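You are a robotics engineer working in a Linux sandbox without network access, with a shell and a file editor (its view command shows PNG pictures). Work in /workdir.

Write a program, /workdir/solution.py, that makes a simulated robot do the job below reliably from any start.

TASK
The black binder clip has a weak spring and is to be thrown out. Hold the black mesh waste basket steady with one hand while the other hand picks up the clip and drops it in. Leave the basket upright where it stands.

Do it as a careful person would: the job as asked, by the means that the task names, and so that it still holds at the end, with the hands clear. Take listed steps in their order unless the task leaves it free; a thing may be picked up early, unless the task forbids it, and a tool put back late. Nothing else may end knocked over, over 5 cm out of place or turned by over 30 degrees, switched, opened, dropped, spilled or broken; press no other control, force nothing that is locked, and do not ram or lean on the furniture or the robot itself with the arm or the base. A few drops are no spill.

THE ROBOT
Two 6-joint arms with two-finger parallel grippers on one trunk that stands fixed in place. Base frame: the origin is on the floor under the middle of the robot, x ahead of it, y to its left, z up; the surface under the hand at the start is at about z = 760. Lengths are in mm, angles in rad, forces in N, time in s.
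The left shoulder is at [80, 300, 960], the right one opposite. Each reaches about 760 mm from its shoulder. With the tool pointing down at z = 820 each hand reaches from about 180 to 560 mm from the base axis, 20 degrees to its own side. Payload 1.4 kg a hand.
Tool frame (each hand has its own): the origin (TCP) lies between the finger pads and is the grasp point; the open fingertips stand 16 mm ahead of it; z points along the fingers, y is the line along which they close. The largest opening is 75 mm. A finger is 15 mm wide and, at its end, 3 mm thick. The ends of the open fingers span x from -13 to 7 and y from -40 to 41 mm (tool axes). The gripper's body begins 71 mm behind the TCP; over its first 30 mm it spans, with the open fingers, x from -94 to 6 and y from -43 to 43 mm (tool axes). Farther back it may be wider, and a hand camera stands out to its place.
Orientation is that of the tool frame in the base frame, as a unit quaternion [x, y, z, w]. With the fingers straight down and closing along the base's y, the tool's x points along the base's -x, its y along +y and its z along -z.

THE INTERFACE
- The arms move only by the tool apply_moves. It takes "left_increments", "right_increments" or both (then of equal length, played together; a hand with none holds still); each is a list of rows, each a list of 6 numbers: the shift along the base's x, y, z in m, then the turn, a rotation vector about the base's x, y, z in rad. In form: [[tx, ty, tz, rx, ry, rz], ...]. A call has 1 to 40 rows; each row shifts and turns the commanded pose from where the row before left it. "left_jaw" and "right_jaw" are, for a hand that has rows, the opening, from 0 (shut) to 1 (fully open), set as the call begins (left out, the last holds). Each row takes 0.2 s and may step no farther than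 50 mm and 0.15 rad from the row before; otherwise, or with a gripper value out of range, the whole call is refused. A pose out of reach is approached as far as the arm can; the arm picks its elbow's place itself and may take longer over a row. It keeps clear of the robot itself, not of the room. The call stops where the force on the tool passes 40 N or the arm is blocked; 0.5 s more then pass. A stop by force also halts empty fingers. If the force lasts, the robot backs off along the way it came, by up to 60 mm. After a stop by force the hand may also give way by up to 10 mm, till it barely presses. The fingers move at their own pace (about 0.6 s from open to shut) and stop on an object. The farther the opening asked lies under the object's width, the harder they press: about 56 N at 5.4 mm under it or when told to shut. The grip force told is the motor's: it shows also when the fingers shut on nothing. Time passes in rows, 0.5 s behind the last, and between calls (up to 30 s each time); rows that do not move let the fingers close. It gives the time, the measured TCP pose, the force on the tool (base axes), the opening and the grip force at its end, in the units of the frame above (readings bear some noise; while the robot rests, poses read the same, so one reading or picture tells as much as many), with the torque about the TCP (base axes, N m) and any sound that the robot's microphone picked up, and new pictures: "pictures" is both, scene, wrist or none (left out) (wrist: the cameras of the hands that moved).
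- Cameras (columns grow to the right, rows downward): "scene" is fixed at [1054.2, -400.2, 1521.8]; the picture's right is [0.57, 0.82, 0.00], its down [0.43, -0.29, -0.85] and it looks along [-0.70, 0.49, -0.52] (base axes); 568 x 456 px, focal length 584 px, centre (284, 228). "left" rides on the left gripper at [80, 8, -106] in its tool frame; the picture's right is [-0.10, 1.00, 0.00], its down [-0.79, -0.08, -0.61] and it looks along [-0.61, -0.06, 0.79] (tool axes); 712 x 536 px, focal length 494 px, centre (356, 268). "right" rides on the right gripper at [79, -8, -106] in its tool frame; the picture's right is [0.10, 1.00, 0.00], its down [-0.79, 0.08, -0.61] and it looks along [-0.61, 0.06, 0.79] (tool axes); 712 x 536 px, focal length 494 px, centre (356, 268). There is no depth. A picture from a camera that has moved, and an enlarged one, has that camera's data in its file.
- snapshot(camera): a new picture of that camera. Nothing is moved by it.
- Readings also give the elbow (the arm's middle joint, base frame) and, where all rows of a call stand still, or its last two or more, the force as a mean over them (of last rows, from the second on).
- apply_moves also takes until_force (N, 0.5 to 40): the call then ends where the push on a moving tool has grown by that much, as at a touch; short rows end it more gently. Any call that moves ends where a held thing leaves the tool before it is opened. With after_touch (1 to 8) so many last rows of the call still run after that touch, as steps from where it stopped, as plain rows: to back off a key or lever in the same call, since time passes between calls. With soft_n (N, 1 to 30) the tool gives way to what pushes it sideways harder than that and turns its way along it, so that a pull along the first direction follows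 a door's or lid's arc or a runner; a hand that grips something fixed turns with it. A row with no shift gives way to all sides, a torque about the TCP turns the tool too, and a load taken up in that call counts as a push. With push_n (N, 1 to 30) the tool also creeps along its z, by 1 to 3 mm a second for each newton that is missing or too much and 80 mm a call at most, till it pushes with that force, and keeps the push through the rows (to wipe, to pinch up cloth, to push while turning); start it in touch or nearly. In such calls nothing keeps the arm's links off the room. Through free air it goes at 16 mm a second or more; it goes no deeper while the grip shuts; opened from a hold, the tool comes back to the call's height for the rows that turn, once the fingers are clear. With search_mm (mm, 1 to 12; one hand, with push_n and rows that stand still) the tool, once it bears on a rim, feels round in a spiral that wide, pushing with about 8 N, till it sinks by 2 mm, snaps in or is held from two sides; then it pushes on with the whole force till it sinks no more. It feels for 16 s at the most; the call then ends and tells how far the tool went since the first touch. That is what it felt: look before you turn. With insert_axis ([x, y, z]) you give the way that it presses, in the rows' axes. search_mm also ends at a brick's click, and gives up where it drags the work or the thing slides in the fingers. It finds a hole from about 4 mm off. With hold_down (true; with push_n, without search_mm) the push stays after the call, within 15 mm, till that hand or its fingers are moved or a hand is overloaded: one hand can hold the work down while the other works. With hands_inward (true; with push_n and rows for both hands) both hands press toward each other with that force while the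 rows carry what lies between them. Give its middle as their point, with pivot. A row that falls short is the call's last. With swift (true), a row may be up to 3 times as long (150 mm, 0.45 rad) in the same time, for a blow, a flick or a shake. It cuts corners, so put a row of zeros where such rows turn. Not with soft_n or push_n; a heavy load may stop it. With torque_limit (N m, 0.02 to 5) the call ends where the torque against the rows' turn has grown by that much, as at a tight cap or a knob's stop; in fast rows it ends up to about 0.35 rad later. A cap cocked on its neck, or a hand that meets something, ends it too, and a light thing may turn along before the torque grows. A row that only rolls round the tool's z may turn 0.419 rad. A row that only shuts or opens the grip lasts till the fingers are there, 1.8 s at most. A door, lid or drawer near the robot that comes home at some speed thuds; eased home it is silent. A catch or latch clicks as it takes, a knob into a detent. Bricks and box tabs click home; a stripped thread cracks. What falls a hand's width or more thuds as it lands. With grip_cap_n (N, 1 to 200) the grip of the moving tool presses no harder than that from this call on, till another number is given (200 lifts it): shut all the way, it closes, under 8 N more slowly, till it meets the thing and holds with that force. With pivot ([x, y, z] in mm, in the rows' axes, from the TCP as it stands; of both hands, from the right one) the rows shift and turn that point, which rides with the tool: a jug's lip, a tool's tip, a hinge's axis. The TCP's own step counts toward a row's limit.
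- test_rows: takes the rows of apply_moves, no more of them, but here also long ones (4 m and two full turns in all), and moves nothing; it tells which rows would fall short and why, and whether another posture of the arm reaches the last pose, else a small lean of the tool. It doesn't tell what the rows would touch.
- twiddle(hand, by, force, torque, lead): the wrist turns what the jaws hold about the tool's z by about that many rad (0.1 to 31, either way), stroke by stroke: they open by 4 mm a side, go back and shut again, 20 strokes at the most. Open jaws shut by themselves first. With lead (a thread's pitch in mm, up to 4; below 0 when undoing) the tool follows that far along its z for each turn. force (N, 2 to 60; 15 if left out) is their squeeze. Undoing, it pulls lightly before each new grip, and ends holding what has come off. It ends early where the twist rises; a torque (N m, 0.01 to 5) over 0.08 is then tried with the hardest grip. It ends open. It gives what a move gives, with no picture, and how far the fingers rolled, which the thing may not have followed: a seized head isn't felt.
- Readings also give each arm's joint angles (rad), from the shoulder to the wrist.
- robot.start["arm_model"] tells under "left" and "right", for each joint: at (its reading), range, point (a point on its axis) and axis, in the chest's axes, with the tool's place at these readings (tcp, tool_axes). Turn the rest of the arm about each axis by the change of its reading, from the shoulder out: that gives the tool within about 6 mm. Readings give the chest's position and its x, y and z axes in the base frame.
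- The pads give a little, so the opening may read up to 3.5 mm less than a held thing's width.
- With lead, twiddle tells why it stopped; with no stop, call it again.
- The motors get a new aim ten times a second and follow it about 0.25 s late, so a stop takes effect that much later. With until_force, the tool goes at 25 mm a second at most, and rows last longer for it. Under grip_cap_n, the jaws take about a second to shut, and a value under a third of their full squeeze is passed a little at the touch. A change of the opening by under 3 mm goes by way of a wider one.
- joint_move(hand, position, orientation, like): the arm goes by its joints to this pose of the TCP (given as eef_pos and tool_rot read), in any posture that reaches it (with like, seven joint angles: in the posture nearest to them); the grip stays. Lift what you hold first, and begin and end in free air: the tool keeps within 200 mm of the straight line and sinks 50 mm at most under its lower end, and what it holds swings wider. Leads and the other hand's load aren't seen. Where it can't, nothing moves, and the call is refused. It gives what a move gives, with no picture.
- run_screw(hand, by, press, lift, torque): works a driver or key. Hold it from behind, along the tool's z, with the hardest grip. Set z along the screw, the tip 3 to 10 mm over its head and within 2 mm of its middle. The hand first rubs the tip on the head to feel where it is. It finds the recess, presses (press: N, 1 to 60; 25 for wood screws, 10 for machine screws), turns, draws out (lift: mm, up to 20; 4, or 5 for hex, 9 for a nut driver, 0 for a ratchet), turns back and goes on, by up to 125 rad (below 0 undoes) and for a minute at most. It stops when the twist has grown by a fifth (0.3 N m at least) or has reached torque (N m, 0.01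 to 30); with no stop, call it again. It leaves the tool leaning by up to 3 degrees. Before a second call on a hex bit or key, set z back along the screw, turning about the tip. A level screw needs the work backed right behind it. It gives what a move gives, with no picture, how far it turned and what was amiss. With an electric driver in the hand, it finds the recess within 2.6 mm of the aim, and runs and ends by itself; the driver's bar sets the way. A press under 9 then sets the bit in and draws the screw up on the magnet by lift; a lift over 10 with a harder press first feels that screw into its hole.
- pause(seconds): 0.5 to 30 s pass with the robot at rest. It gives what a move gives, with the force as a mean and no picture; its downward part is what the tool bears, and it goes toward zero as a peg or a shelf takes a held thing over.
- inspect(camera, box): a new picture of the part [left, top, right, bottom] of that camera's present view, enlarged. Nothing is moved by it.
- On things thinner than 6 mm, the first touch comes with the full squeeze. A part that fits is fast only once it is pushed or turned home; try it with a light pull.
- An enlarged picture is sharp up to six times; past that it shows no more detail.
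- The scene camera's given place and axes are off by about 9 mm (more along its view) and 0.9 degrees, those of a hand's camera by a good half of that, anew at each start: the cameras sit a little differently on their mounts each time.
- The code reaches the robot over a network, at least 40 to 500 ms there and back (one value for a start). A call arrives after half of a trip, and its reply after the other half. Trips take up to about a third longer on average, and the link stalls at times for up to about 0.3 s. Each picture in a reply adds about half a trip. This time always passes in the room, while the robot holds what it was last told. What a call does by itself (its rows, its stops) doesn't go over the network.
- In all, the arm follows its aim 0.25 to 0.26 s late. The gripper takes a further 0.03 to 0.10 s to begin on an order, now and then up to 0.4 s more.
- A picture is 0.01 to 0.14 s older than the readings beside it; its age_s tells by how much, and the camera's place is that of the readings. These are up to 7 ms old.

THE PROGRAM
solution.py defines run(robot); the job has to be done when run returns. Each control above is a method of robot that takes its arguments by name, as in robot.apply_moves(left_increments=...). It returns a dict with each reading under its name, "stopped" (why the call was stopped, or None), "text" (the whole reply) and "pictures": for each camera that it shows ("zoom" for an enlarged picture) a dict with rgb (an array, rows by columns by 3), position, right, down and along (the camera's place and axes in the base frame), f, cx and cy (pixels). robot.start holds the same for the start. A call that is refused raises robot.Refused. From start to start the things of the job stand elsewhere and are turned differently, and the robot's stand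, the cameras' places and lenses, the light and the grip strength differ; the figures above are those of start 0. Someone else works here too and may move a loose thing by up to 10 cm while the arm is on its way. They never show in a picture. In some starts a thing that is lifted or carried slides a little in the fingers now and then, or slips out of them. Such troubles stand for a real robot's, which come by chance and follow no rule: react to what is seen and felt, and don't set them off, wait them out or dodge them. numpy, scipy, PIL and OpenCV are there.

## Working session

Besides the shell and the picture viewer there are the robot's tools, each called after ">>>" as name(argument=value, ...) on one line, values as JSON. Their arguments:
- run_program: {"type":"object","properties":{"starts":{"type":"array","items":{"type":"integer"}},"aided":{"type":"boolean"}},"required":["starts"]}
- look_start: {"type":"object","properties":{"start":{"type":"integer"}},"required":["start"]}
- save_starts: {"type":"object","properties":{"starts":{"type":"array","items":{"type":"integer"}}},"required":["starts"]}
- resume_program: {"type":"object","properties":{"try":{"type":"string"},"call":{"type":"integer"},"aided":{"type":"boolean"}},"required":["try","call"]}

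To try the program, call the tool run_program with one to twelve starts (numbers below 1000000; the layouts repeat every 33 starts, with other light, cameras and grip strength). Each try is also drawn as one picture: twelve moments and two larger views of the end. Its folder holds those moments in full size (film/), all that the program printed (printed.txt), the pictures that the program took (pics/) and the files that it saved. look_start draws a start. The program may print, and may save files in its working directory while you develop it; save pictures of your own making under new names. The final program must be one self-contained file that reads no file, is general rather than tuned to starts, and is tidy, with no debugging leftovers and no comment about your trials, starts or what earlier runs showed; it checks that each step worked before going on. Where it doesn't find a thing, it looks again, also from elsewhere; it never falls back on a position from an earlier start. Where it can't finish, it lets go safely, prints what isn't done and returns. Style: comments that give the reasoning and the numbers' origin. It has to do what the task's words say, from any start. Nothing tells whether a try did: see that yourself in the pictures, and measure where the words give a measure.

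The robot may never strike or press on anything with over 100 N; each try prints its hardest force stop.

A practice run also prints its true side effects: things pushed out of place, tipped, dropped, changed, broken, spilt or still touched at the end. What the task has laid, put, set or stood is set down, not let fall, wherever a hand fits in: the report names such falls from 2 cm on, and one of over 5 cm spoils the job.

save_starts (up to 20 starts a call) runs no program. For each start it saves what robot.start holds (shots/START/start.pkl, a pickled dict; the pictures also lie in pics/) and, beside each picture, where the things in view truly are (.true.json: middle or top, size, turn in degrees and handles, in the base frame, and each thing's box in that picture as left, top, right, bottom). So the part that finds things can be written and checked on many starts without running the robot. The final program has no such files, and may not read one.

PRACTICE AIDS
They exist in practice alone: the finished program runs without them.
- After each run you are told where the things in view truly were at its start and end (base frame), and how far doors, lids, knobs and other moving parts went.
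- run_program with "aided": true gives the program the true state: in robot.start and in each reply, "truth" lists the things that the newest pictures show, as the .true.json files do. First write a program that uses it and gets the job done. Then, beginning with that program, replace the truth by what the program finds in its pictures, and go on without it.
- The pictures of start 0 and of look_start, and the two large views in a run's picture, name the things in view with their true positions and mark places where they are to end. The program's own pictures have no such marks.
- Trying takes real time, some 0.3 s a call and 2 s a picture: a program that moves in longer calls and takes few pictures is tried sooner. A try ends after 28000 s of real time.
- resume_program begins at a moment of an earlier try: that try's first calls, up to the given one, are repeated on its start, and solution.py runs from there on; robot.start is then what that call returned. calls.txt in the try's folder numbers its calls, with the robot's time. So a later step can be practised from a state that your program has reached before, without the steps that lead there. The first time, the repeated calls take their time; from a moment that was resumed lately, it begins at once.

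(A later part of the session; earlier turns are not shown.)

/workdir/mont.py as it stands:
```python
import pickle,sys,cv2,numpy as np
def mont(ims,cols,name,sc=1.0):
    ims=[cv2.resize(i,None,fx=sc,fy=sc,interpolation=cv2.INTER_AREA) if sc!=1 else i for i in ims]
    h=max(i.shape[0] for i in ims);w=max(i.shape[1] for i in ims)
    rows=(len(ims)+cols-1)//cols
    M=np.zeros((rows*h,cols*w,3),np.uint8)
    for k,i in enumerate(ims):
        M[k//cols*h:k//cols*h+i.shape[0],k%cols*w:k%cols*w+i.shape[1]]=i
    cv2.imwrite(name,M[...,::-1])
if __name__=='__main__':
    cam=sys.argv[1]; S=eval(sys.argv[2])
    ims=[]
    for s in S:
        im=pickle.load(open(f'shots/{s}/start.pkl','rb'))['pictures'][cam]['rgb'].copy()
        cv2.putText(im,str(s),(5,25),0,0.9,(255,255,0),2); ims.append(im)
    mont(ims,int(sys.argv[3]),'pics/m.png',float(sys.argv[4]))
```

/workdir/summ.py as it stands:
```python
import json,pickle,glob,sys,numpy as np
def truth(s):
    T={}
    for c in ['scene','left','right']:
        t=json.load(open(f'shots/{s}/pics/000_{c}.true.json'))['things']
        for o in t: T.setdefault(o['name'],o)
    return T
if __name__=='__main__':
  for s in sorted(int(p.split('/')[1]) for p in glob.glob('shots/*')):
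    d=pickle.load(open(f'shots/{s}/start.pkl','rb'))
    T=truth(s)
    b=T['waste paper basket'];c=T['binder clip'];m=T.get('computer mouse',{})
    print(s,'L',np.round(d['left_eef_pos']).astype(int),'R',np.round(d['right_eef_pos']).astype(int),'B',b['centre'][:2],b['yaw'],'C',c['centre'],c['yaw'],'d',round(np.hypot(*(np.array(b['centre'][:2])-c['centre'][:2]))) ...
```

View /workdir/pics/m.png

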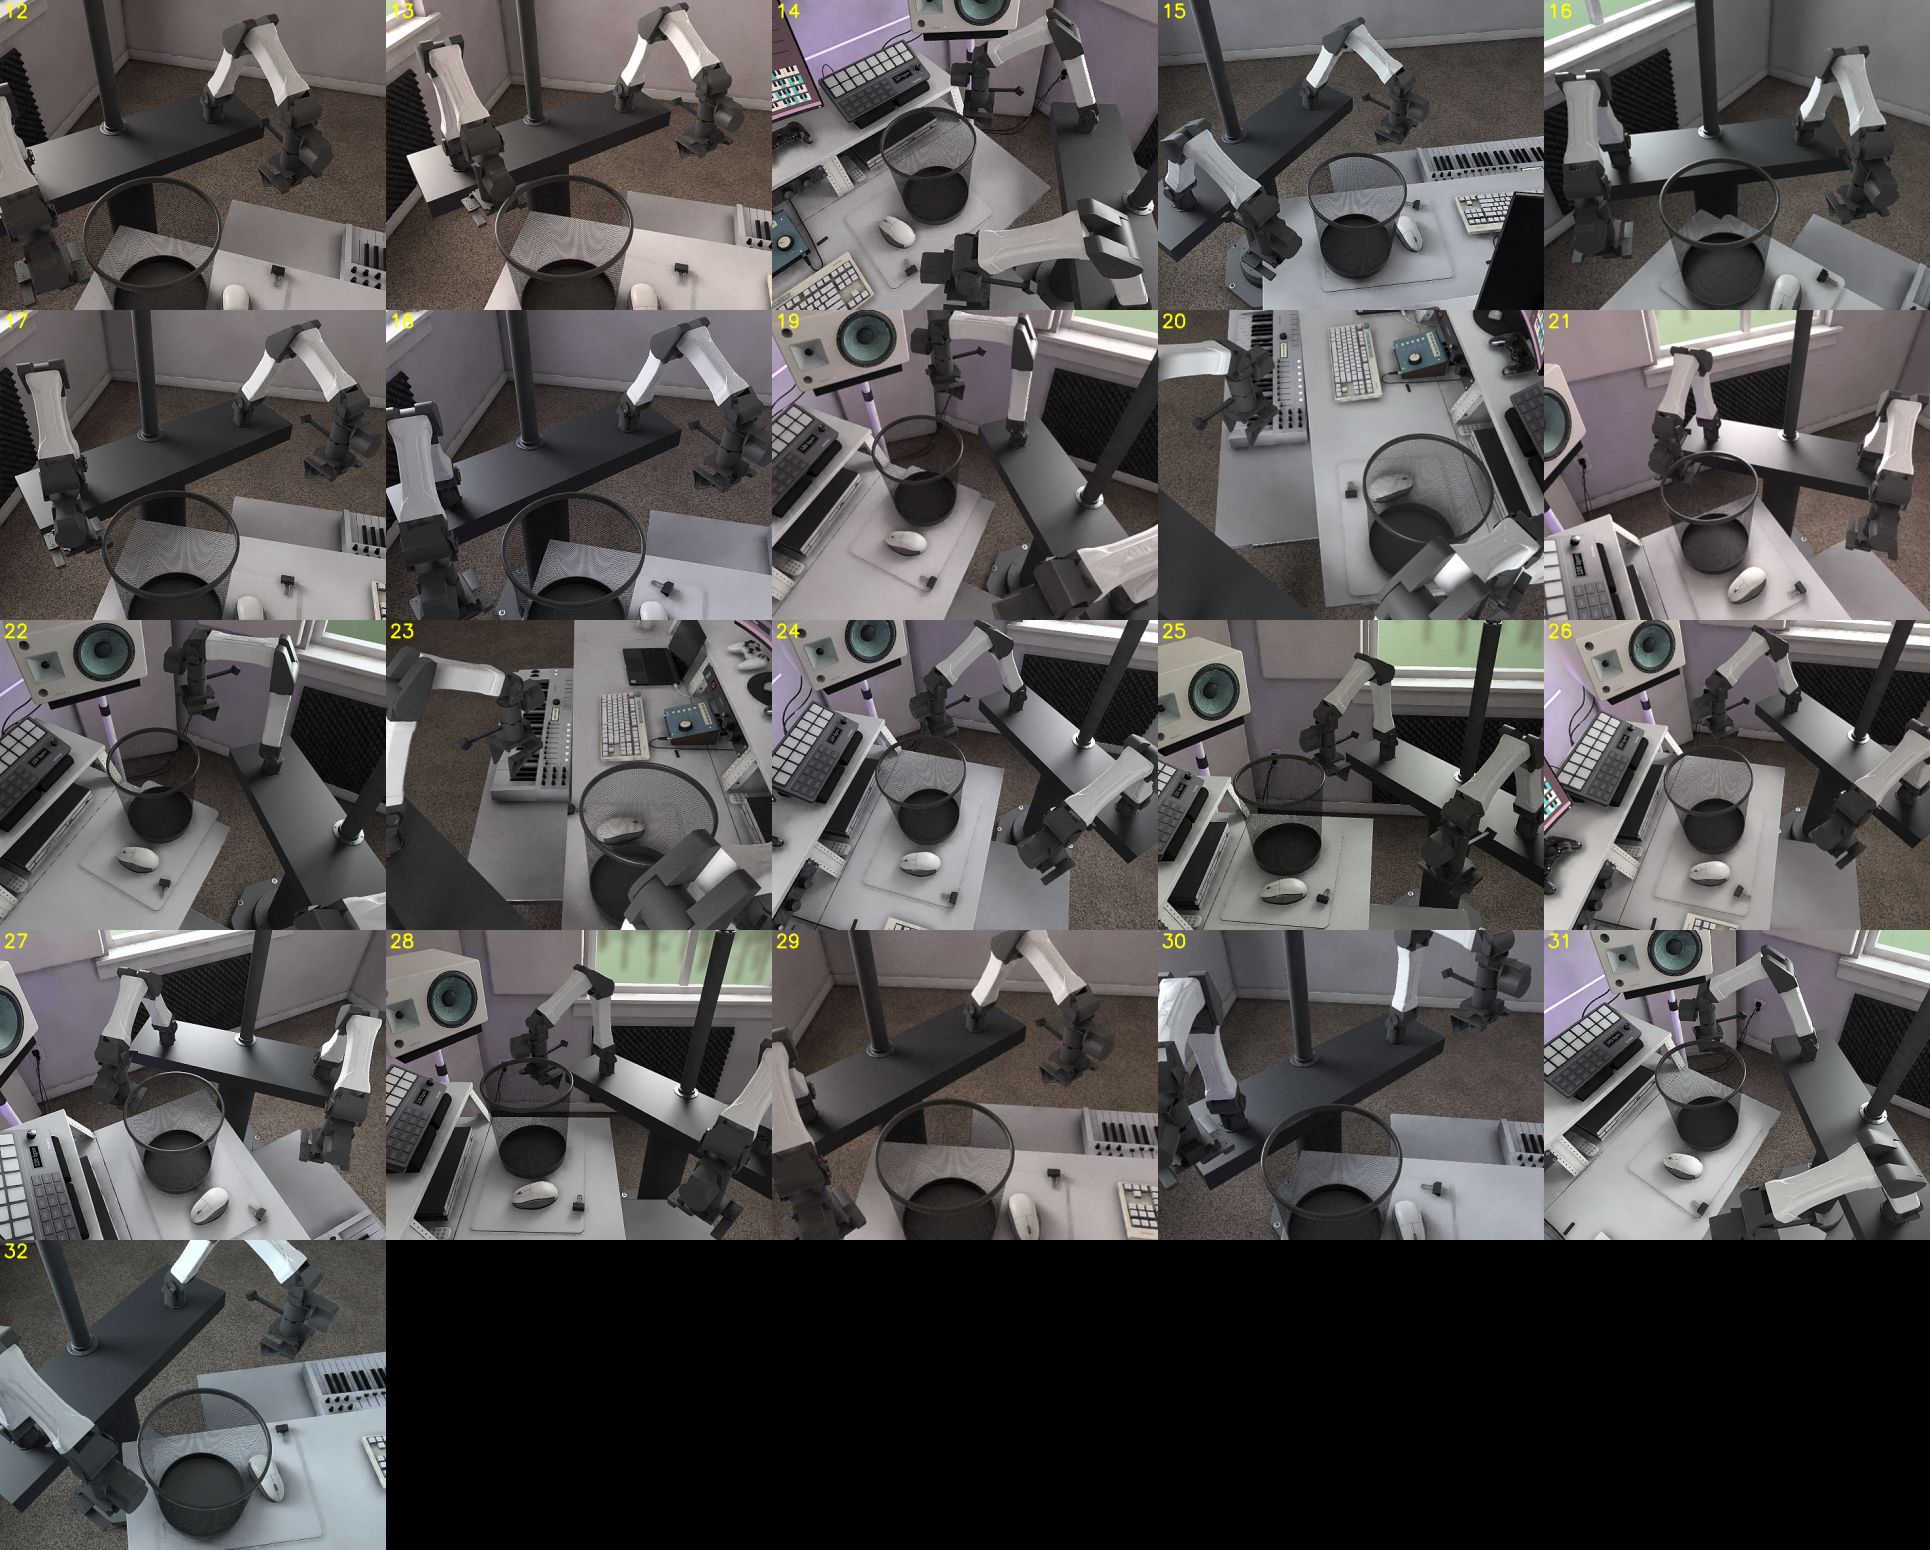

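```bash
cd /workdir; mkdir -p dev; cat > solution.py <<'E'
import numpy as np, pickle
def proj(p,X):
    d=np.array(X,float)-p['position']
    return np.array([p['cx']+p['f']*(d@p['right'])/(d@p['along']),p['cy']+p['f']*(d@p['down'])/(d@p['along'])])
def run(robot):
    s=robot.start
    T={o['name']:o for o in s['truth']} if isinstance(s['truth'],list) else s['truth']
    print(type(s['truth']), list(T)[:5])
    p=s['pictures']['scene']
    def zoom(X,h):
        u=proj(p,X); b=[int(u[0]-h*1.245),int(u[1]-h),int(u[0]+h*1.245),int(u[1]+h)]
        b=[max(b[0],0),max(b[1],0),min(b[2],568),min(b[3],456)]
        r=robot.inspect(camera='scene',box=b); print(b,r['text'],{k:v for k,v in r['pictures']['zoom'].items() if k!='rgb'},r['pictures']['zoom']['rgb'].shape)
    zoom([630,152,771],38)
    zoom([573,-105,1053],90)
    zoom([399,300,950],70)
    def mv(**k):
        r=robot.apply_moves(**k); print(r['text']); print(); return r
    mv(left_increments=[[0,0,0,0,0,0]])
    mv(left_increments=[[0,0,0.02,0,0,0]]*3)
    mv(left_increments=[[0,0,0,0,0,0]]*2)
    mv(left_increments=[[0.015,-0.015,0,0,-0.06,0]]*8,pictures='both')
    mv(left_increments=[[0,0,0,0,0,0]]*4,left_jaw=0,pictures='wrist')
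    mv(left_increments=[[0,0,0,0,0,-0.15]]*10,left_jaw=1,pictures='both')
    r=robot.inspect(camera='scene',box=[280,130,520,330])
    print(robot.test_rows(left_increments=[[0.4,0,0,0,0,0]]))
E
```

```text
(no output)
```

>>> run_program(starts=[0], aided=true)

```text
start 0: the program ran to its end; ended at 15 s after 11 calls; force stops 0; side effects: none; picture: runs/003_start0/film.png
truly, at the start (base frame, mm): waste paper basket middle [573.0, -105.0, 908.0], turned -135.0 degrees; binder clip middle [630.0, 152.0, 771.0], turned 142.0 degrees; console power button middle [658.0, -371.0, 790.0], slid to -0.0 (shut 0.0, open 1.0); track nine pan knob middle [598.0, 382.0, 678.0], turned to 135.0 degrees (shut 0.0, open 270.0); track six pan knob middle [621.0, 358.0, 678.0], turned to 135.0 degrees (shut 0.0, open 270.0); top c piano key middle [533.0, 459.0, 645.0], turned to -0.0 degrees (shut 0.0, open 3.0); track three pan knob middle [644.0, 334.0, 678.0], turned to 135.0 degrees (shut 0.0, open 270.0); track five pan knob middle [643.0, 379.0, 678.0], turned to 135.0 degrees (shut 0.0, open 270.0); high b piano key middle [542.0, 480.0, 645.0], turned to -0.0 degrees (shut 0.0, open 3.0); high a sharp piano key middle [575.0, 460.0, 652.0], turned to -0.0 degrees (shut 0.0, open 3.0); track two pan knob middle [666.0, 355.0, 678.0], turned to 135.0 degrees (shut 0.0, open 270.0); high a piano key middle [560.0, 497.0, 645.0], turned to -0.0 degrees (shut 0.0, open 3.0); high g sharp piano key middle [594.0, 478.0, 652.0], turned to -0.0 degrees (shut 0.0, open 3.0); mouse mat middle [619.0, -37.0, 761.0], turned -137.0 degrees; track one pan knob middle [688.0, 377.0, 678.0], turned to 135.0 degrees (shut 0.0, open 270.0); high g piano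 key middle [577.0, 514.0, 645.0], turned to -0.0 degrees (shut 0.0, open 3.0)
truly, at the end (base frame, mm): waste paper basket middle [573.0, -105.0, 908.0], turned -135.0 degrees; binder clip middle [630.0, 152.0, 771.0], turned 142.0 degrees; computer mouse middle [681.0, 34.0, 784.0], turned -122.0 degrees; console power button middle [658.0, -371.0, 790.0], slid to -0.0 (shut 0.0, open 1.0); left mouse button middle [718.0, 23.0, 788.0], slid to -0.0 (shut 0.0, open 1.0); mouse wheel middle [711.0, 12.0, 789.0], turned to 0.0 degrees (shut 0.0, open 360.0); mouse mat middle [619.0, -37.0, 761.0], turned -137.0 degrees; right mouse button middle [704.0, 1.0, 788.0], slid to -0.0 (shut 0.0, open 1.0); top c piano key middle [533.0, 459.0, 645.0], turned to -0.0 degrees (shut 0.0, open 3.0); foam wedge middle [767.0, -448.0, 963.0], turned -133.0 degrees; console disc tray middle [831.0, -286.0, 783.0], slid to 0.0 (shut 0.0, open 138.0)
truly, parts that move: console power button slides from 0 (shut) to 1 (open) mm: -0 at the start, -0 to -0 on the way, -0 at the end; track nine pan knob turns from 0 (shut) to 270 (open) degrees: 135 at the start, 135 to 135 on the way, 135 at the end; track six pan knob turns from 0 (shut) to 270 (open) degrees: 135 at the start, 135 to 135 on the way, 135 at the end; top c piano key turns from 0 (shut) to 3 (open) degrees: -0 at the start, -0 to -0 on the way, -0 at the end; track three pan knob turns from 0 (shut) to 270 (open) degrees: 135 at the start, 135 to 135 on the way, 135 at the end; track five pan knob turns from 0 (shut) to 270 (open) degrees: 135 at the start, 135 to 135 on the way, 135 at the end; high b piano key turns from 0 (shut) to 3 (open) degrees: -0 at the start, -0 to -0 on the way, -0 at the end; high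 a sharp piano key turns from 0 (shut) to 3 (open) degrees: -0 at the start, -0 to -0 on the way, -0 at the end
[0.005, 0.468, 0.0, 1.628, 1.038, 1.564, -0.003]
right_elbow: [198.8, -299.0, 1196.0]
left joints allow a turn about the tool's z of: [0.698, -1.047]
chest position: [-0.0, -0.0, 960.1]
chest axes: [[1.0, 0.0, 0.0], [0.0, 1.0, 0.0], [0.0, 0.0, 1.0]]

{'stopped': None, 'text': 'left hand would fall short: row 1 (row 1: joint 4 at its end (1 is at the shoulder); short by 370.0 mm and 0.0 rad; no clear posture reaches the last pose from here)', 'left hand would fall short': 'row 1 (row 1: joint 4 at its end (1 is at the shoulder); short by 370.0 mm and 0.0 rad; no clear posture reaches the last pose from here)', 'truth': [{'name': 'waste paper basket', 'centre': [573.0, -105.0, 908.0], 'size': [260.0, 260.0, 290.0], 'yaw': -135.0, 'tilt': 0, 'foot_top_z': [763.0, 1053.0]}, {'name': 'binder clip', 'centre': [630.0, 152.0, 771.0], 'size': [32.0, 53.0, 17.0], 'yaw': 142.0, 'tilt': 0, 'foot_top_z': [763.0, 780.0]}, {'name': 'computer mouse', 'centre': [681.0, 34.0, 784.0], 'size': [77.0, 132.0, 43.0], 'yaw': -122.0, 'tilt': 0, 'foot_top_z': [763.0, 806.0]}, {'name': 'console power button', 'centre': [658.0, -371.0, 790.0], 'handles': [[658.0, -371.0, 790.0]], 'moves': 'slides', 'axis': [0.73, -0.68, 0.0], 'now': -0.0, 'shut_open': [0.0, 1.0]}, {'name': 'left mouse button', 'centre': [718.0, 23.0, 788.0], 'handles': [[723.0, 21.0, 791.0]], 'moves': 'slides', 'axis': [0.0, 0.0, -1.0], 'now': -0.0, 'shut_open': [0.0, 1.0]}, {'name': 'mouse wheel', 'centre': [711.0, 12.0, 789.0], 'moves': 'turns', 'axis': [-0.53, -0.85, 0.0], 'pivot': [711.0, 12.0, 789.0], 'now': 0.0, 'shut_open': [0.0, 360.0]}, {'name': 'mouse mat', 'centre': [619.0, -37.0, 761.0], 'size': [390.0, 300.0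, 3.0], 'yaw': -137.0, 'tilt': 0, 'foot_top_z': [760.0, 763.0]}, {'name': 'right mouse button', 'centre': [704.0, 1.0, 788.0], 'handles': [[708.0, -3.0, 791.0]], 'moves': 'slides', 'axis': [0.0, 0.0, -1.0], 'now': -0.0, 'shut_open': [0.0, 1.0]}, {'name': 'top c piano key', 'centre': [533.0, 459.0, 645.0], 'handles': [[499.0, 494.0, 652.0]], 'moves': 'turns', 'axis': [-0.72, -0.69, 0.0], 'pivot': [626.0, 362.0, 646.0], 'now': -0.0, 'shut_open': [0.0, 3.0]}, {'name': 'foam wedge', 'centre': [767.0, -448.0, 963.0], 'size': [140.0, 161.0, 107.0], 'yaw': -133.0, 'tilt': 0, 'foot_top_z': [910.0, 1017.0]}, {'name': 'console disc tray', 'centre': [831.0, -286.0, 783.0], 'handles': [[780.0, -238.0, 789.0]], 'moves': 'slides', 'axis': [-0.73, 0.68, 0.0], 'now': 0.0, 'shut_open': [0.0, 138.0]}], 'pictures': {}}
```

```bash
cd /workdir/runs/003_start0; ls . pics film; cat calls.txt | cut -c1-200; grep -v -e right_ -e chest -e truth printed.txt | cut -c1-400 | head -90
```

```text
.:
calls.txt
film
film.png
pics
printed.txt
solution.py

film:
00_0s.png
01_0s.png
02_5s.png
03_5s.png
04_5s.png
05_8s.png
06_8s.png
07_14s.png
08_14s.png
09_14s.png
10_15s.png
11_15s.png

pics:
000_left.json
000_left.png
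000_right.json
000_right.png
000_scene.json
000_scene.png
001_zoom.json
001_zoom.png
002_zoom.json
002_zoom.png
003_zoom.json
003_zoom.png
008_left.json
008_left.png
008_scene.json
008_scene.png
009_left.json
009_left.png
010_left.json
010_left.png
010_scene.json
010_scene.png
011_zoom.json
011_zoom.png
1 0.2 s inspect
2 0.8 s inspect
3 1.4 s inspect
4 2.7 s apply_moves
5 4.2 s apply_moves
6 5.4 s apply_moves
7 7.9 s apply_moves
8 10.6 s apply_moves
9 13.7 s apply_moves
10 14.5 s inspect
11 15.1 s test_rows
<class 'list'> ['waste paper basket', 'binder clip', 'console power button', 'track nine pan knob', 'track six pan knob']
[366, 371, 461, 447] 5.98 times; it has an f, cx and cy of its own {'position': array([1054.2, -400.2, 1521.8]), 'right': array([0.5685, 0.8227, 0.    ]), 'down': array([ 0.4269, -0.295 , -0.8548]), 'along': array([-0.7032,  0.486 , -0.5189]), 'f': 3492.7, 'cx': -490.3, 'cy': -854.2, 'age_s': 0.03} (456, 568, 3)
[147, 225, 371, 405] 2.53 times; it has an f, cx and cy of its own {'position': array([1054.2, -400.2, 1521.8]), 'right': array([0.5685, 0.8227, 0.    ]), 'down': array([ 0.4269, -0.295 , -0.8548]), 'along': array([-0.7032,  0.486 , -0.5189]), 'f': 1479.9, 'cx': 347.3, 'cy': 7.6, 'age_s': 0.033} (456, 568, 3)
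[305, 159, 479, 299] 3.26 times; it has an f, cx and cy of its own {'position': array([1054.2, -400.2, 1521.8]), 'right': array([0.5685, 0.8227, 0.    ]), 'down': array([ 0.4269, -0.295 , -0.8548]), 'along': array([-0.7032,  0.486 , -0.5189]), 'f': 1902.7, 'cx': -67.8, 'cy': 224.7, 'age_s': 0.036} (456, 568, 3)
time_s: 2.7
left_eef_pos: [399.2, 299.9, 885.0]
left_tool_rot: [0.004, 1.0, 0.004, 0.005]
left_contact_force: [-0.2, -0.5, 0.2]
left_mean force: [-0.18, 0.01, 0.13]
left_torque: [-0.01, 0.01, -0.03]
left_finger_gap: 75.0
left_grip_force: 0.1
left_joint angles: [0.005, 0.466, 0.0, 1.627, 1.038, 1.58, -0.005]
left_elbow: [198.9, 299.1, 1196.1]
left joints allow a turn about the tool's z of: [2.094, -2.094]

time_s: 4.2
left_eef_pos: [398.8, 300.5, 940.4]
left_tool_rot: [0.004, 1.0, 0.004, -0.001]
left_contact_force: [-3.5, -0.2, -2.1]
left_torque: [0.01, -0.06, 0.01]
left_finger_gap: 75.0
left_grip_force: 0.1
left_joint angles: [0.003, 0.436, 0.0, 1.449, 1.258, 1.58, -0.005]
left_elbow: [191.9, 299.0, 1199.0]
left joints allow a turn about the tool's z of: [2.094, -2.094]

time_s: 5.4
left_eef_pos: [399.0, 300.5, 940.6]
left_tool_rot: [0.004, 1.0, 0.004, 0.0]
left_contact_force: [0.4, -0.6, -1.4]
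left_mean force: [1.11, -0.4, -0.97]
left_torque: [0.01, -0.04, 0.02]
left_finger_gap: 75.0
left_grip_force: 0.1
left_joint angles: [0.003, 0.436, 0.0, 1.449, 1.257, 1.58, -0.005]
left_elbow: [191.1, 298.9, 1199.0]
left joints allow a turn about the tool's z of: [2.094, -2.094]

time_s: 7.9
left_eef_pos: [516.7, 183.0, 948.5]
left_tool_rot: [0.006, 0.971, 0.003, 0.239]
left_contact_force: [-9.5, 3.4, -2.5]
left_torque: [-0.08, -0.01, -0.02]
left_finger_gap: 75.0
left_grip_force: 0.0
left_joint angles: [0.274, 0.511, 0.0, 1.33, 0.833, 1.7, 0.232]
left_elbow: [204.1, 258.9, 1189.9]
left joints allow a turn about the tool's z of: [2.269, -1.745]

time_s: 10.6
left_eef_pos: [518.0, 182.3, 949.3]
left_tool_rot: [0.004, 0.97, 0.004, 0.243]
left_contact_force: [-2.1, 0.2, 0.4]
left_mean force: [-1.76, 0.77, -0.01]
left_torque: [0.02, 0.04, -0.01]
left_finger_gap: 0.0
left_grip_force: 43.3
left_joint angles: [0.278, 0.511, 0.0, 1.328, 0.829, 1.705, 0.237]
left_elbow: [204.1, 258.9, 1189.9]
left joints allow a turn about the tool's z of: [2.269, -1.745]

time_s: 13.7
left_eef_pos: [518.5, 179.8, 947.9]
left_tool_rot: [0.664, 0.708, -0.157, 0.185]
left_contact_force: [-11.3, 0.7, -2.8]
left_torque: [0.05, -0.07, 0.09]
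left_finger_gap: 75.0
left_grip_force: 0.0
left_joint angles: [0.178, 0.74, 0.0, 0.939, 1.311, 1.105, -1.292]
left_elbow: [255.1, 264.9, 1155.0]
left joints allow a turn about the tool's z of: [0.698, -1.047]
```

```bash
cd /workdir; cat > mm.py <<'E'
import sys,cv2
from mont import mont
cols=int(sys.argv[1]);sc=float(sys.argv[2])
ims=[]
for f in sys.argv[3:]:
    im=cv2.imread(f)[...,::-1].copy(); n=f.split('/'); cv2.putText(im,(n[1][4:]+' ' if n[0]=='runs' else '')+n[-1][:-4],(5,22),0,0.7,(255,255,0),2); ims.append(im)
mont(ims,cols,'pics/m.png',sc)
E
P=runs/003_start0/pics; python3 mm.py 3 0.9 $P/001_zoom.png $P/002_zoom.png $P/003_zoom.png $P/008_left.png $P/009_left.png $P/010_left.png $P/008_scene.png $P/011_zoom.png
```

```text
(no output)
```

View /workdir/pics/m.png

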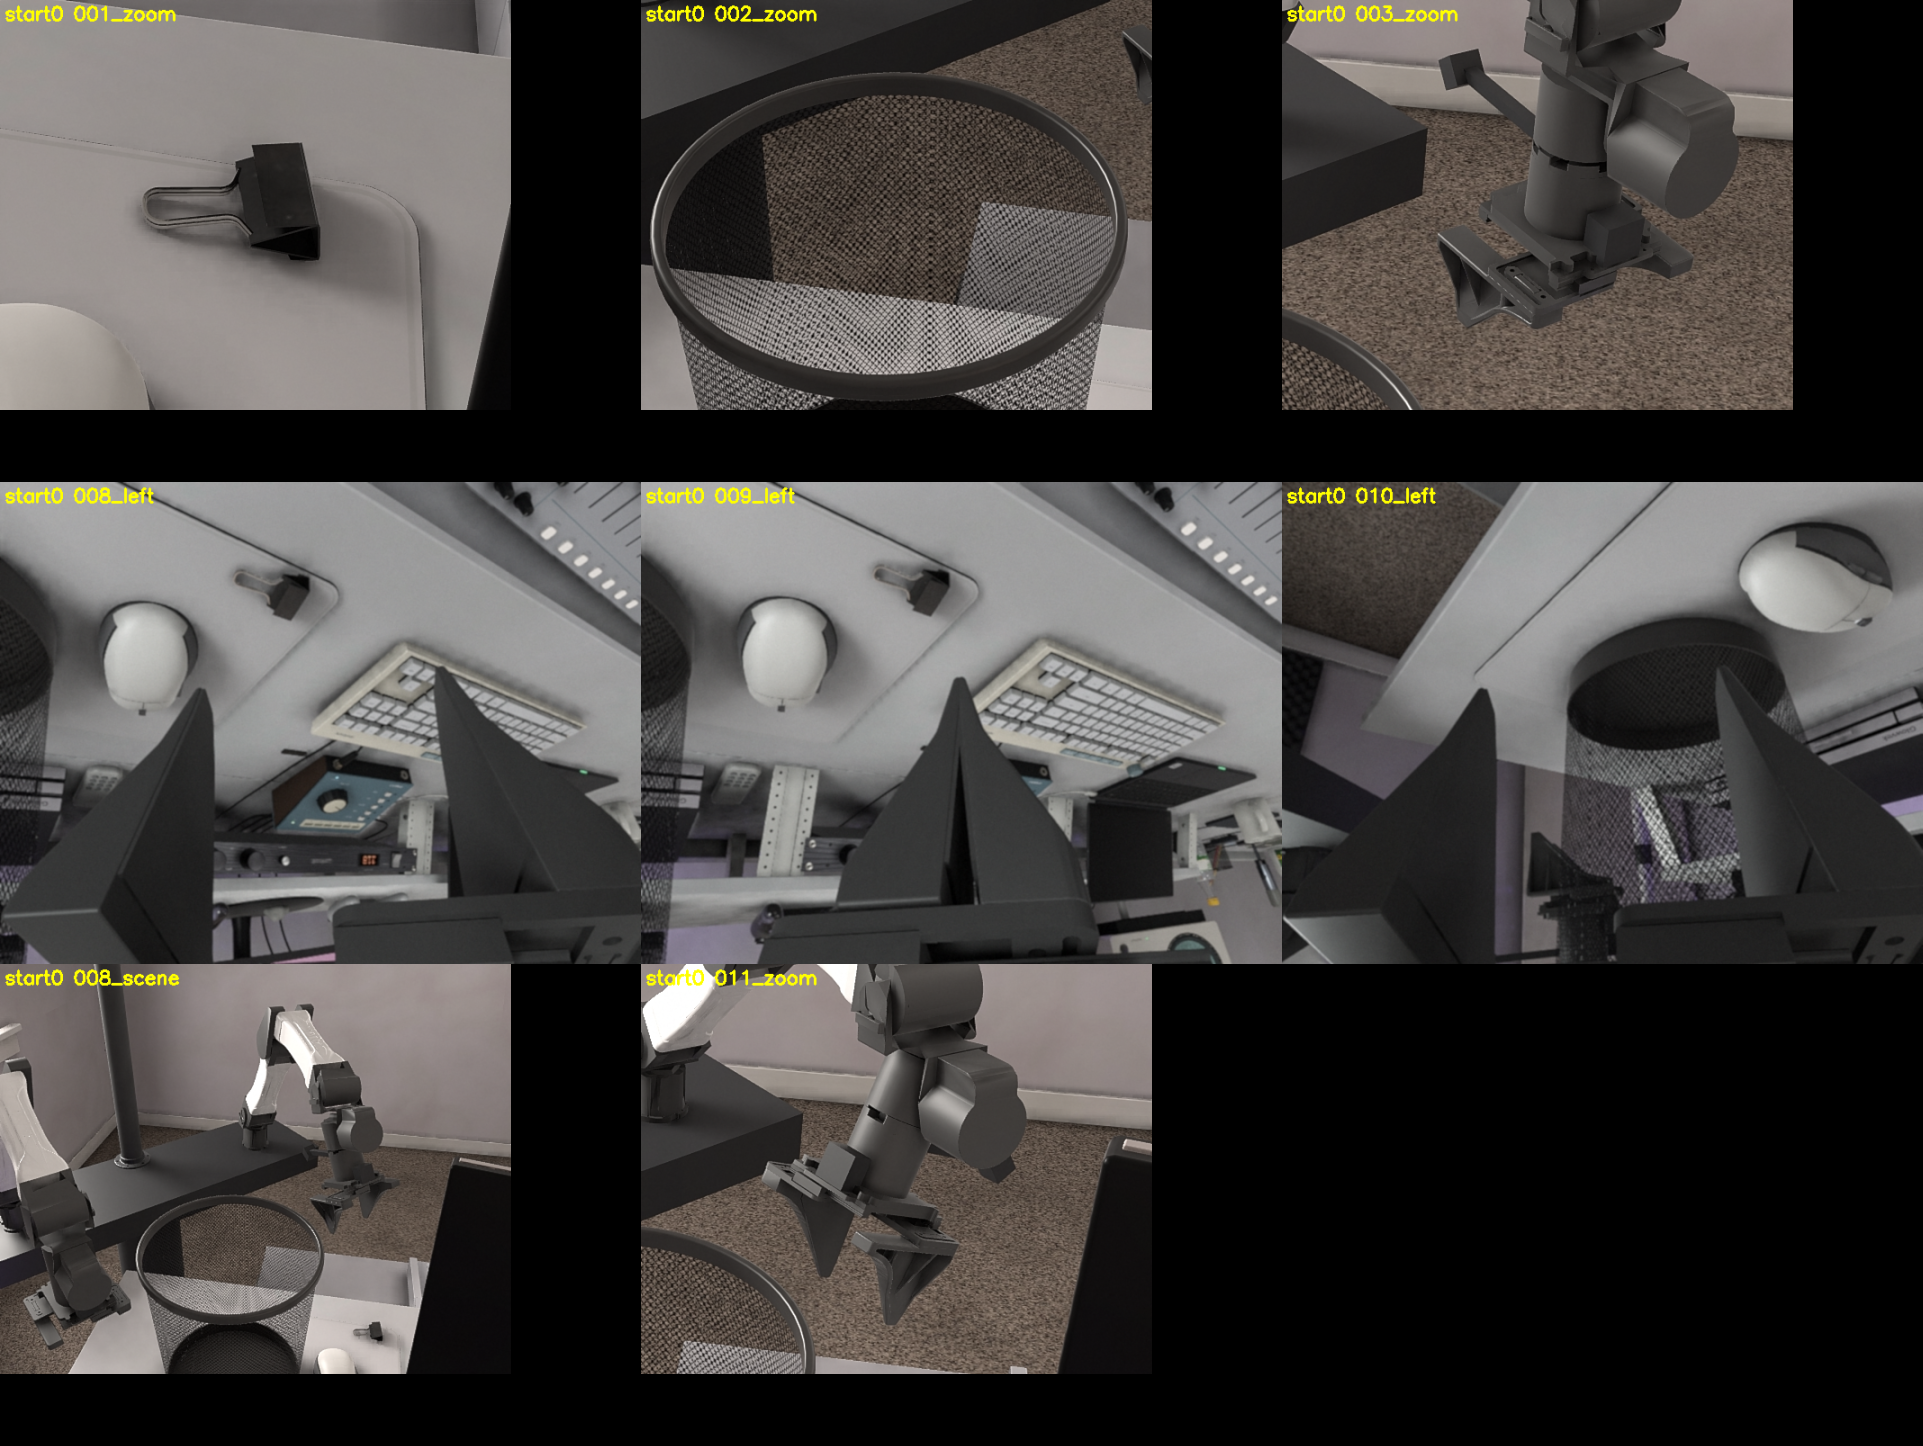

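```bash
cd /workdir; cat > dev/util.py <<'E'
import json,cv2,numpy as np
from scipy.spatial.transform import Rotation as Rot
def load(f):
    f=f.replace('.png','')
    p=json.load(open(f+'.json'))
    p={k:(np.array(v,float) if isinstance(v,list) else v) for k,v in p.items()}
    p['rgb']=cv2.imread(f+'.png')[...,::-1].copy()
    return p
def proj(p,X):
    d=np.array(X,float)-p['position']
    return np.stack([p['cx']+p['f']*(d@p['right'])/(d@p['along']),p['cy']+p['f']*(d@p['down'])/(d@p['along'])],-1)
E
cat > dev/t1.py <<'E'
import sys; sys.path[:0]=['.','dev']
from util import *; from mont import mont
ims=[]
for f,pos,q in [('003_zoom',[399.2, 300.1, 885.0],[0.004, 1.0, 0.004, 0.005]),('011_zoom',[518.5, 179.8, 947.9],[0.664, 0.708, -0.157, 0.185])]:
    p=load('runs/003_start0/pics/'+f); R=Rot.from_quat(q).as_matrix(); im=cv2.resize(p['rgb'],None,fx=1.6,fy=1.6)
    im=np.clip((im/255.)**0.7*255,0,255).astype(np.uint8)
    for n,t in dict(tcp=[0,0,0],f1=[0,38,16],f2=[0,-38,16],cam=[80,8,-106],b1=[6,43,-71],b2=[6,-43,-71],b3=[-94,43,-71],b4=[-94,-43,-71],W=[-42.6,0,-167]).items():
        u=(proj(p,np.array(pos)+R@t)*1.6).astype(int); cv2.circle(im,tuple(u),3,(255,0,0),-1); cv2.putText(im,n,tuple(u),0,.5,(255,255,0))
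    ims.append(im)
mont(ims,2,'pics/m.png')
E
python3 dev/t1.py
```

```text
(no output)
```

View /workdir/pics/m.png

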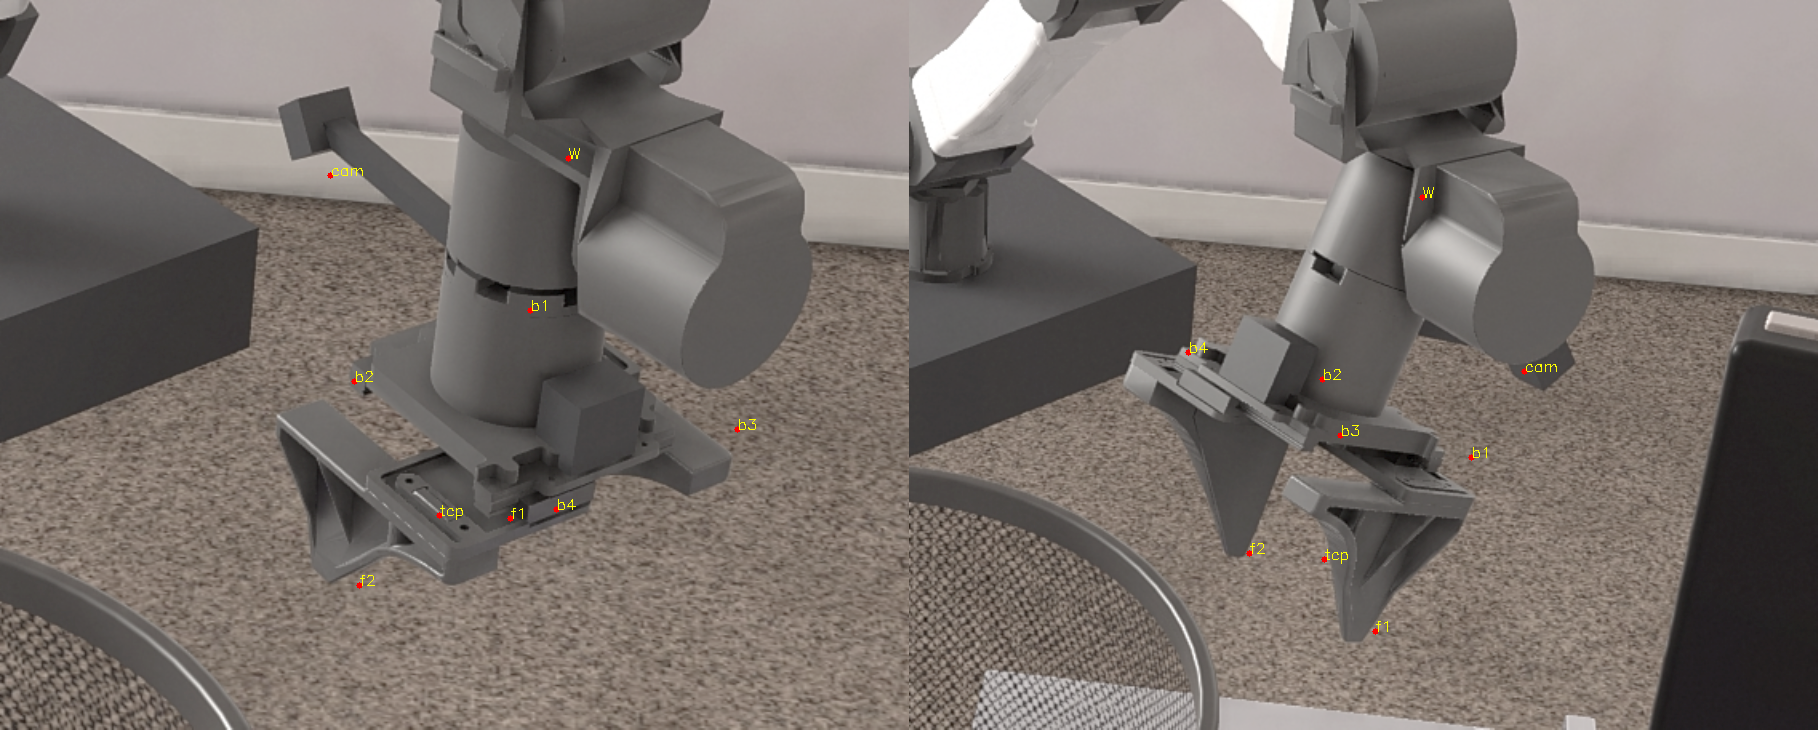

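```bash
cd /workdir; cat > dev/t2.py <<'E'
import sys,pickle; sys.path[:0]=['.','dev']
from util import *; from mont import mont
ims=[]
for s in [1,2,3,5,7,8,9,13,16,22]:
  for c in ['left','right']:
    im=pickle.load(open(f'shots/{s}/start.pkl','rb'))['pictures'][c]['rgb'].copy()
    cv2.putText(im,f'{s} {c}',(5,35),0,1.3,(255,255,0),2); ims.append(im)
mont(ims,5,'pics/m.png',0.5)
E
python3 dev/t2.py
```

```text
(no output)
```

View /workdir/pics/m.png

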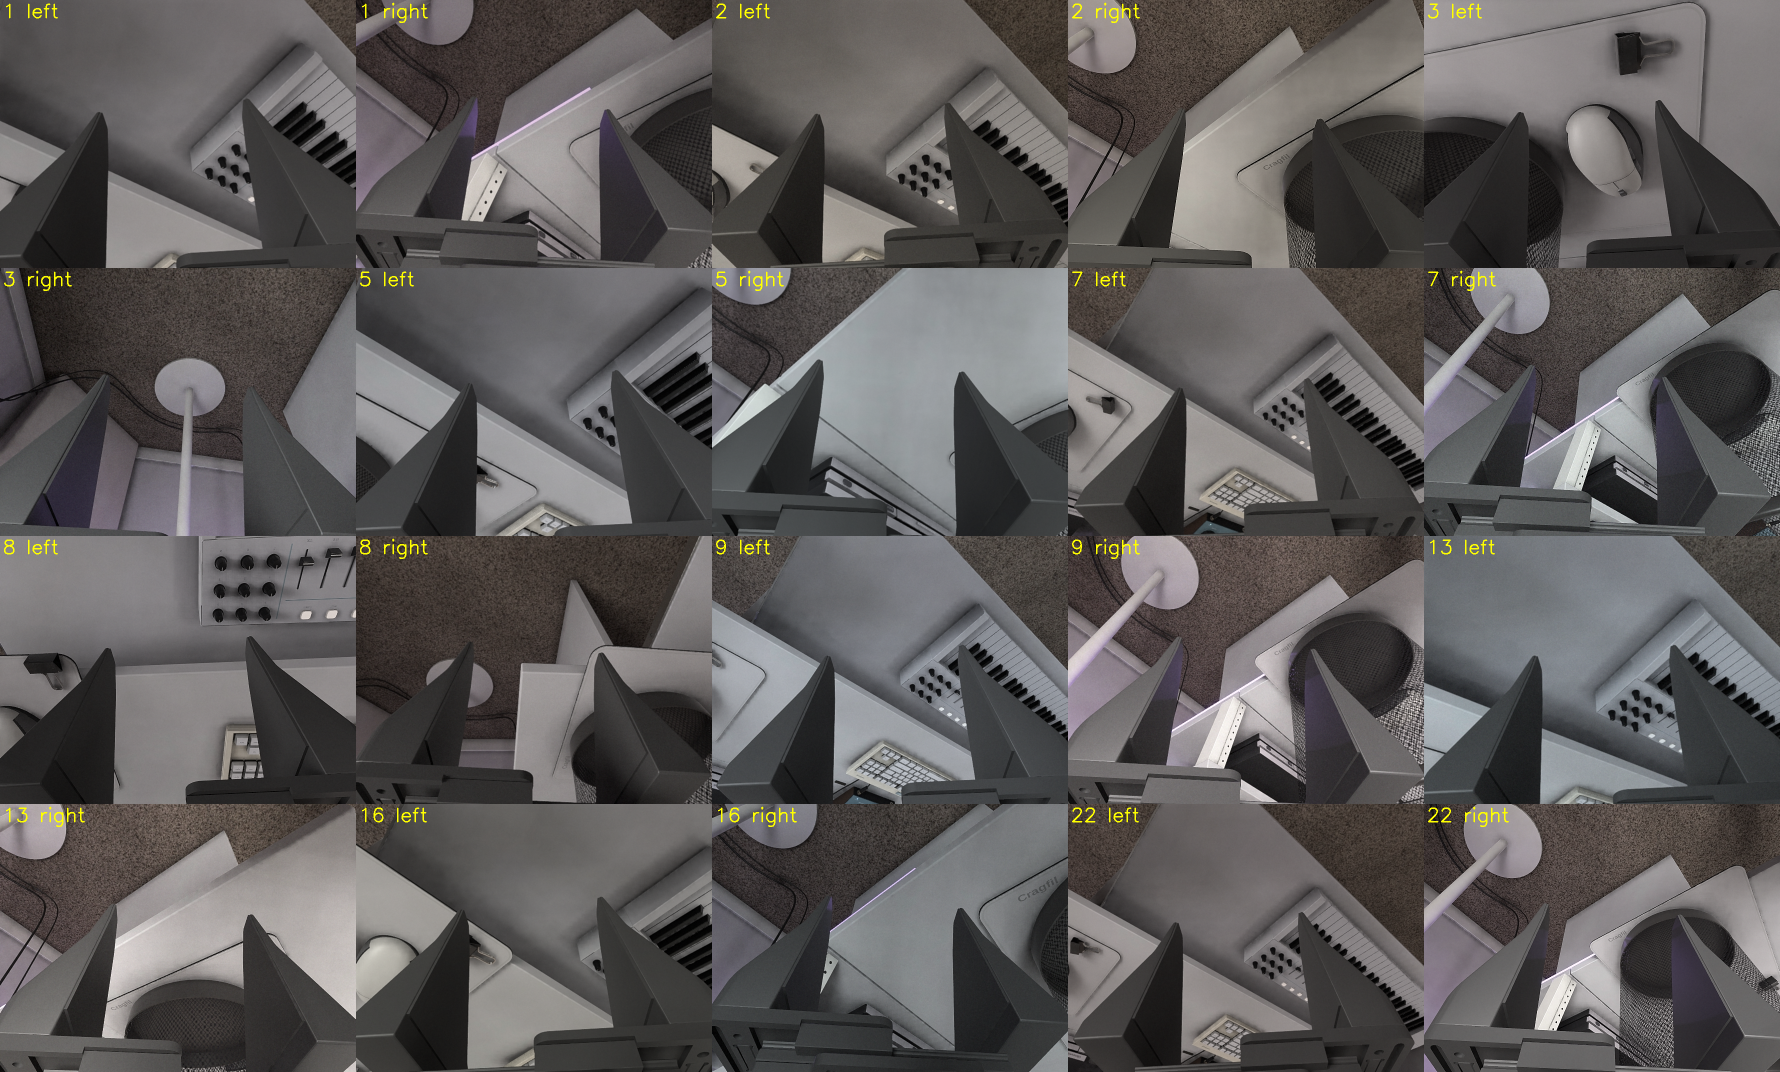

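```bash
cd /workdir; cat > dev/t3.py <<'E'
import sys,pickle; sys.path[:0]=['.','dev']
from util import *; from mont import mont
from summ import truth
# overlay a guess of the trunk beam and a desk-frame grid to locate the furniture
ims=[]
for s in [1,19,22,4]:
    p=pickle.load(open(f'shots/{s}/start.pkl','rb'))['pictures']['scene']; k=1.6
    im=cv2.resize(p['rgb'],None,fx=k,fy=k); im=np.clip((im/255.)**0.7*255,0,255).astype(np.uint8)
    def poly(P,c): cv2.polylines(im,[(proj(p,P)*k).astype(np.int32)],True,c,1)
    poly([[-60,-400,895],[140,-400,895],[140,400,895],[-60,400,895]],(255,0,0))
    B=np.array(truth(s)['waste paper basket']['centre'][:2]+[0]); b=np.array([.707,-.707,0]); l=np.array([.707,.707,0]); z=np.array([0,0,1])
    t=np.linspace(0,6.283,60)
    poly(B+np.c_[130*np.cos(t),130*np.sin(t),1053+0*t],(0,255,0)); poly(B+np.c_[105*np.cos(t),105*np.sin(t),763+0*t],(0,255,0))
    poly([B+b*u+l*v+760*z for u,v in [(-200,-170),(-200,500),(250,500),(250,-170)]],(255,255,0))
    poly([B+b*u+l*v+910*z for u,v in [(250,-170),(250,500),(500,500),(500,-170)]],(0,255,255))
    ims.append(im)
mont(ims,2,'pics/m.png')
E
python3 dev/t3.py
```

```text
(no output)
```

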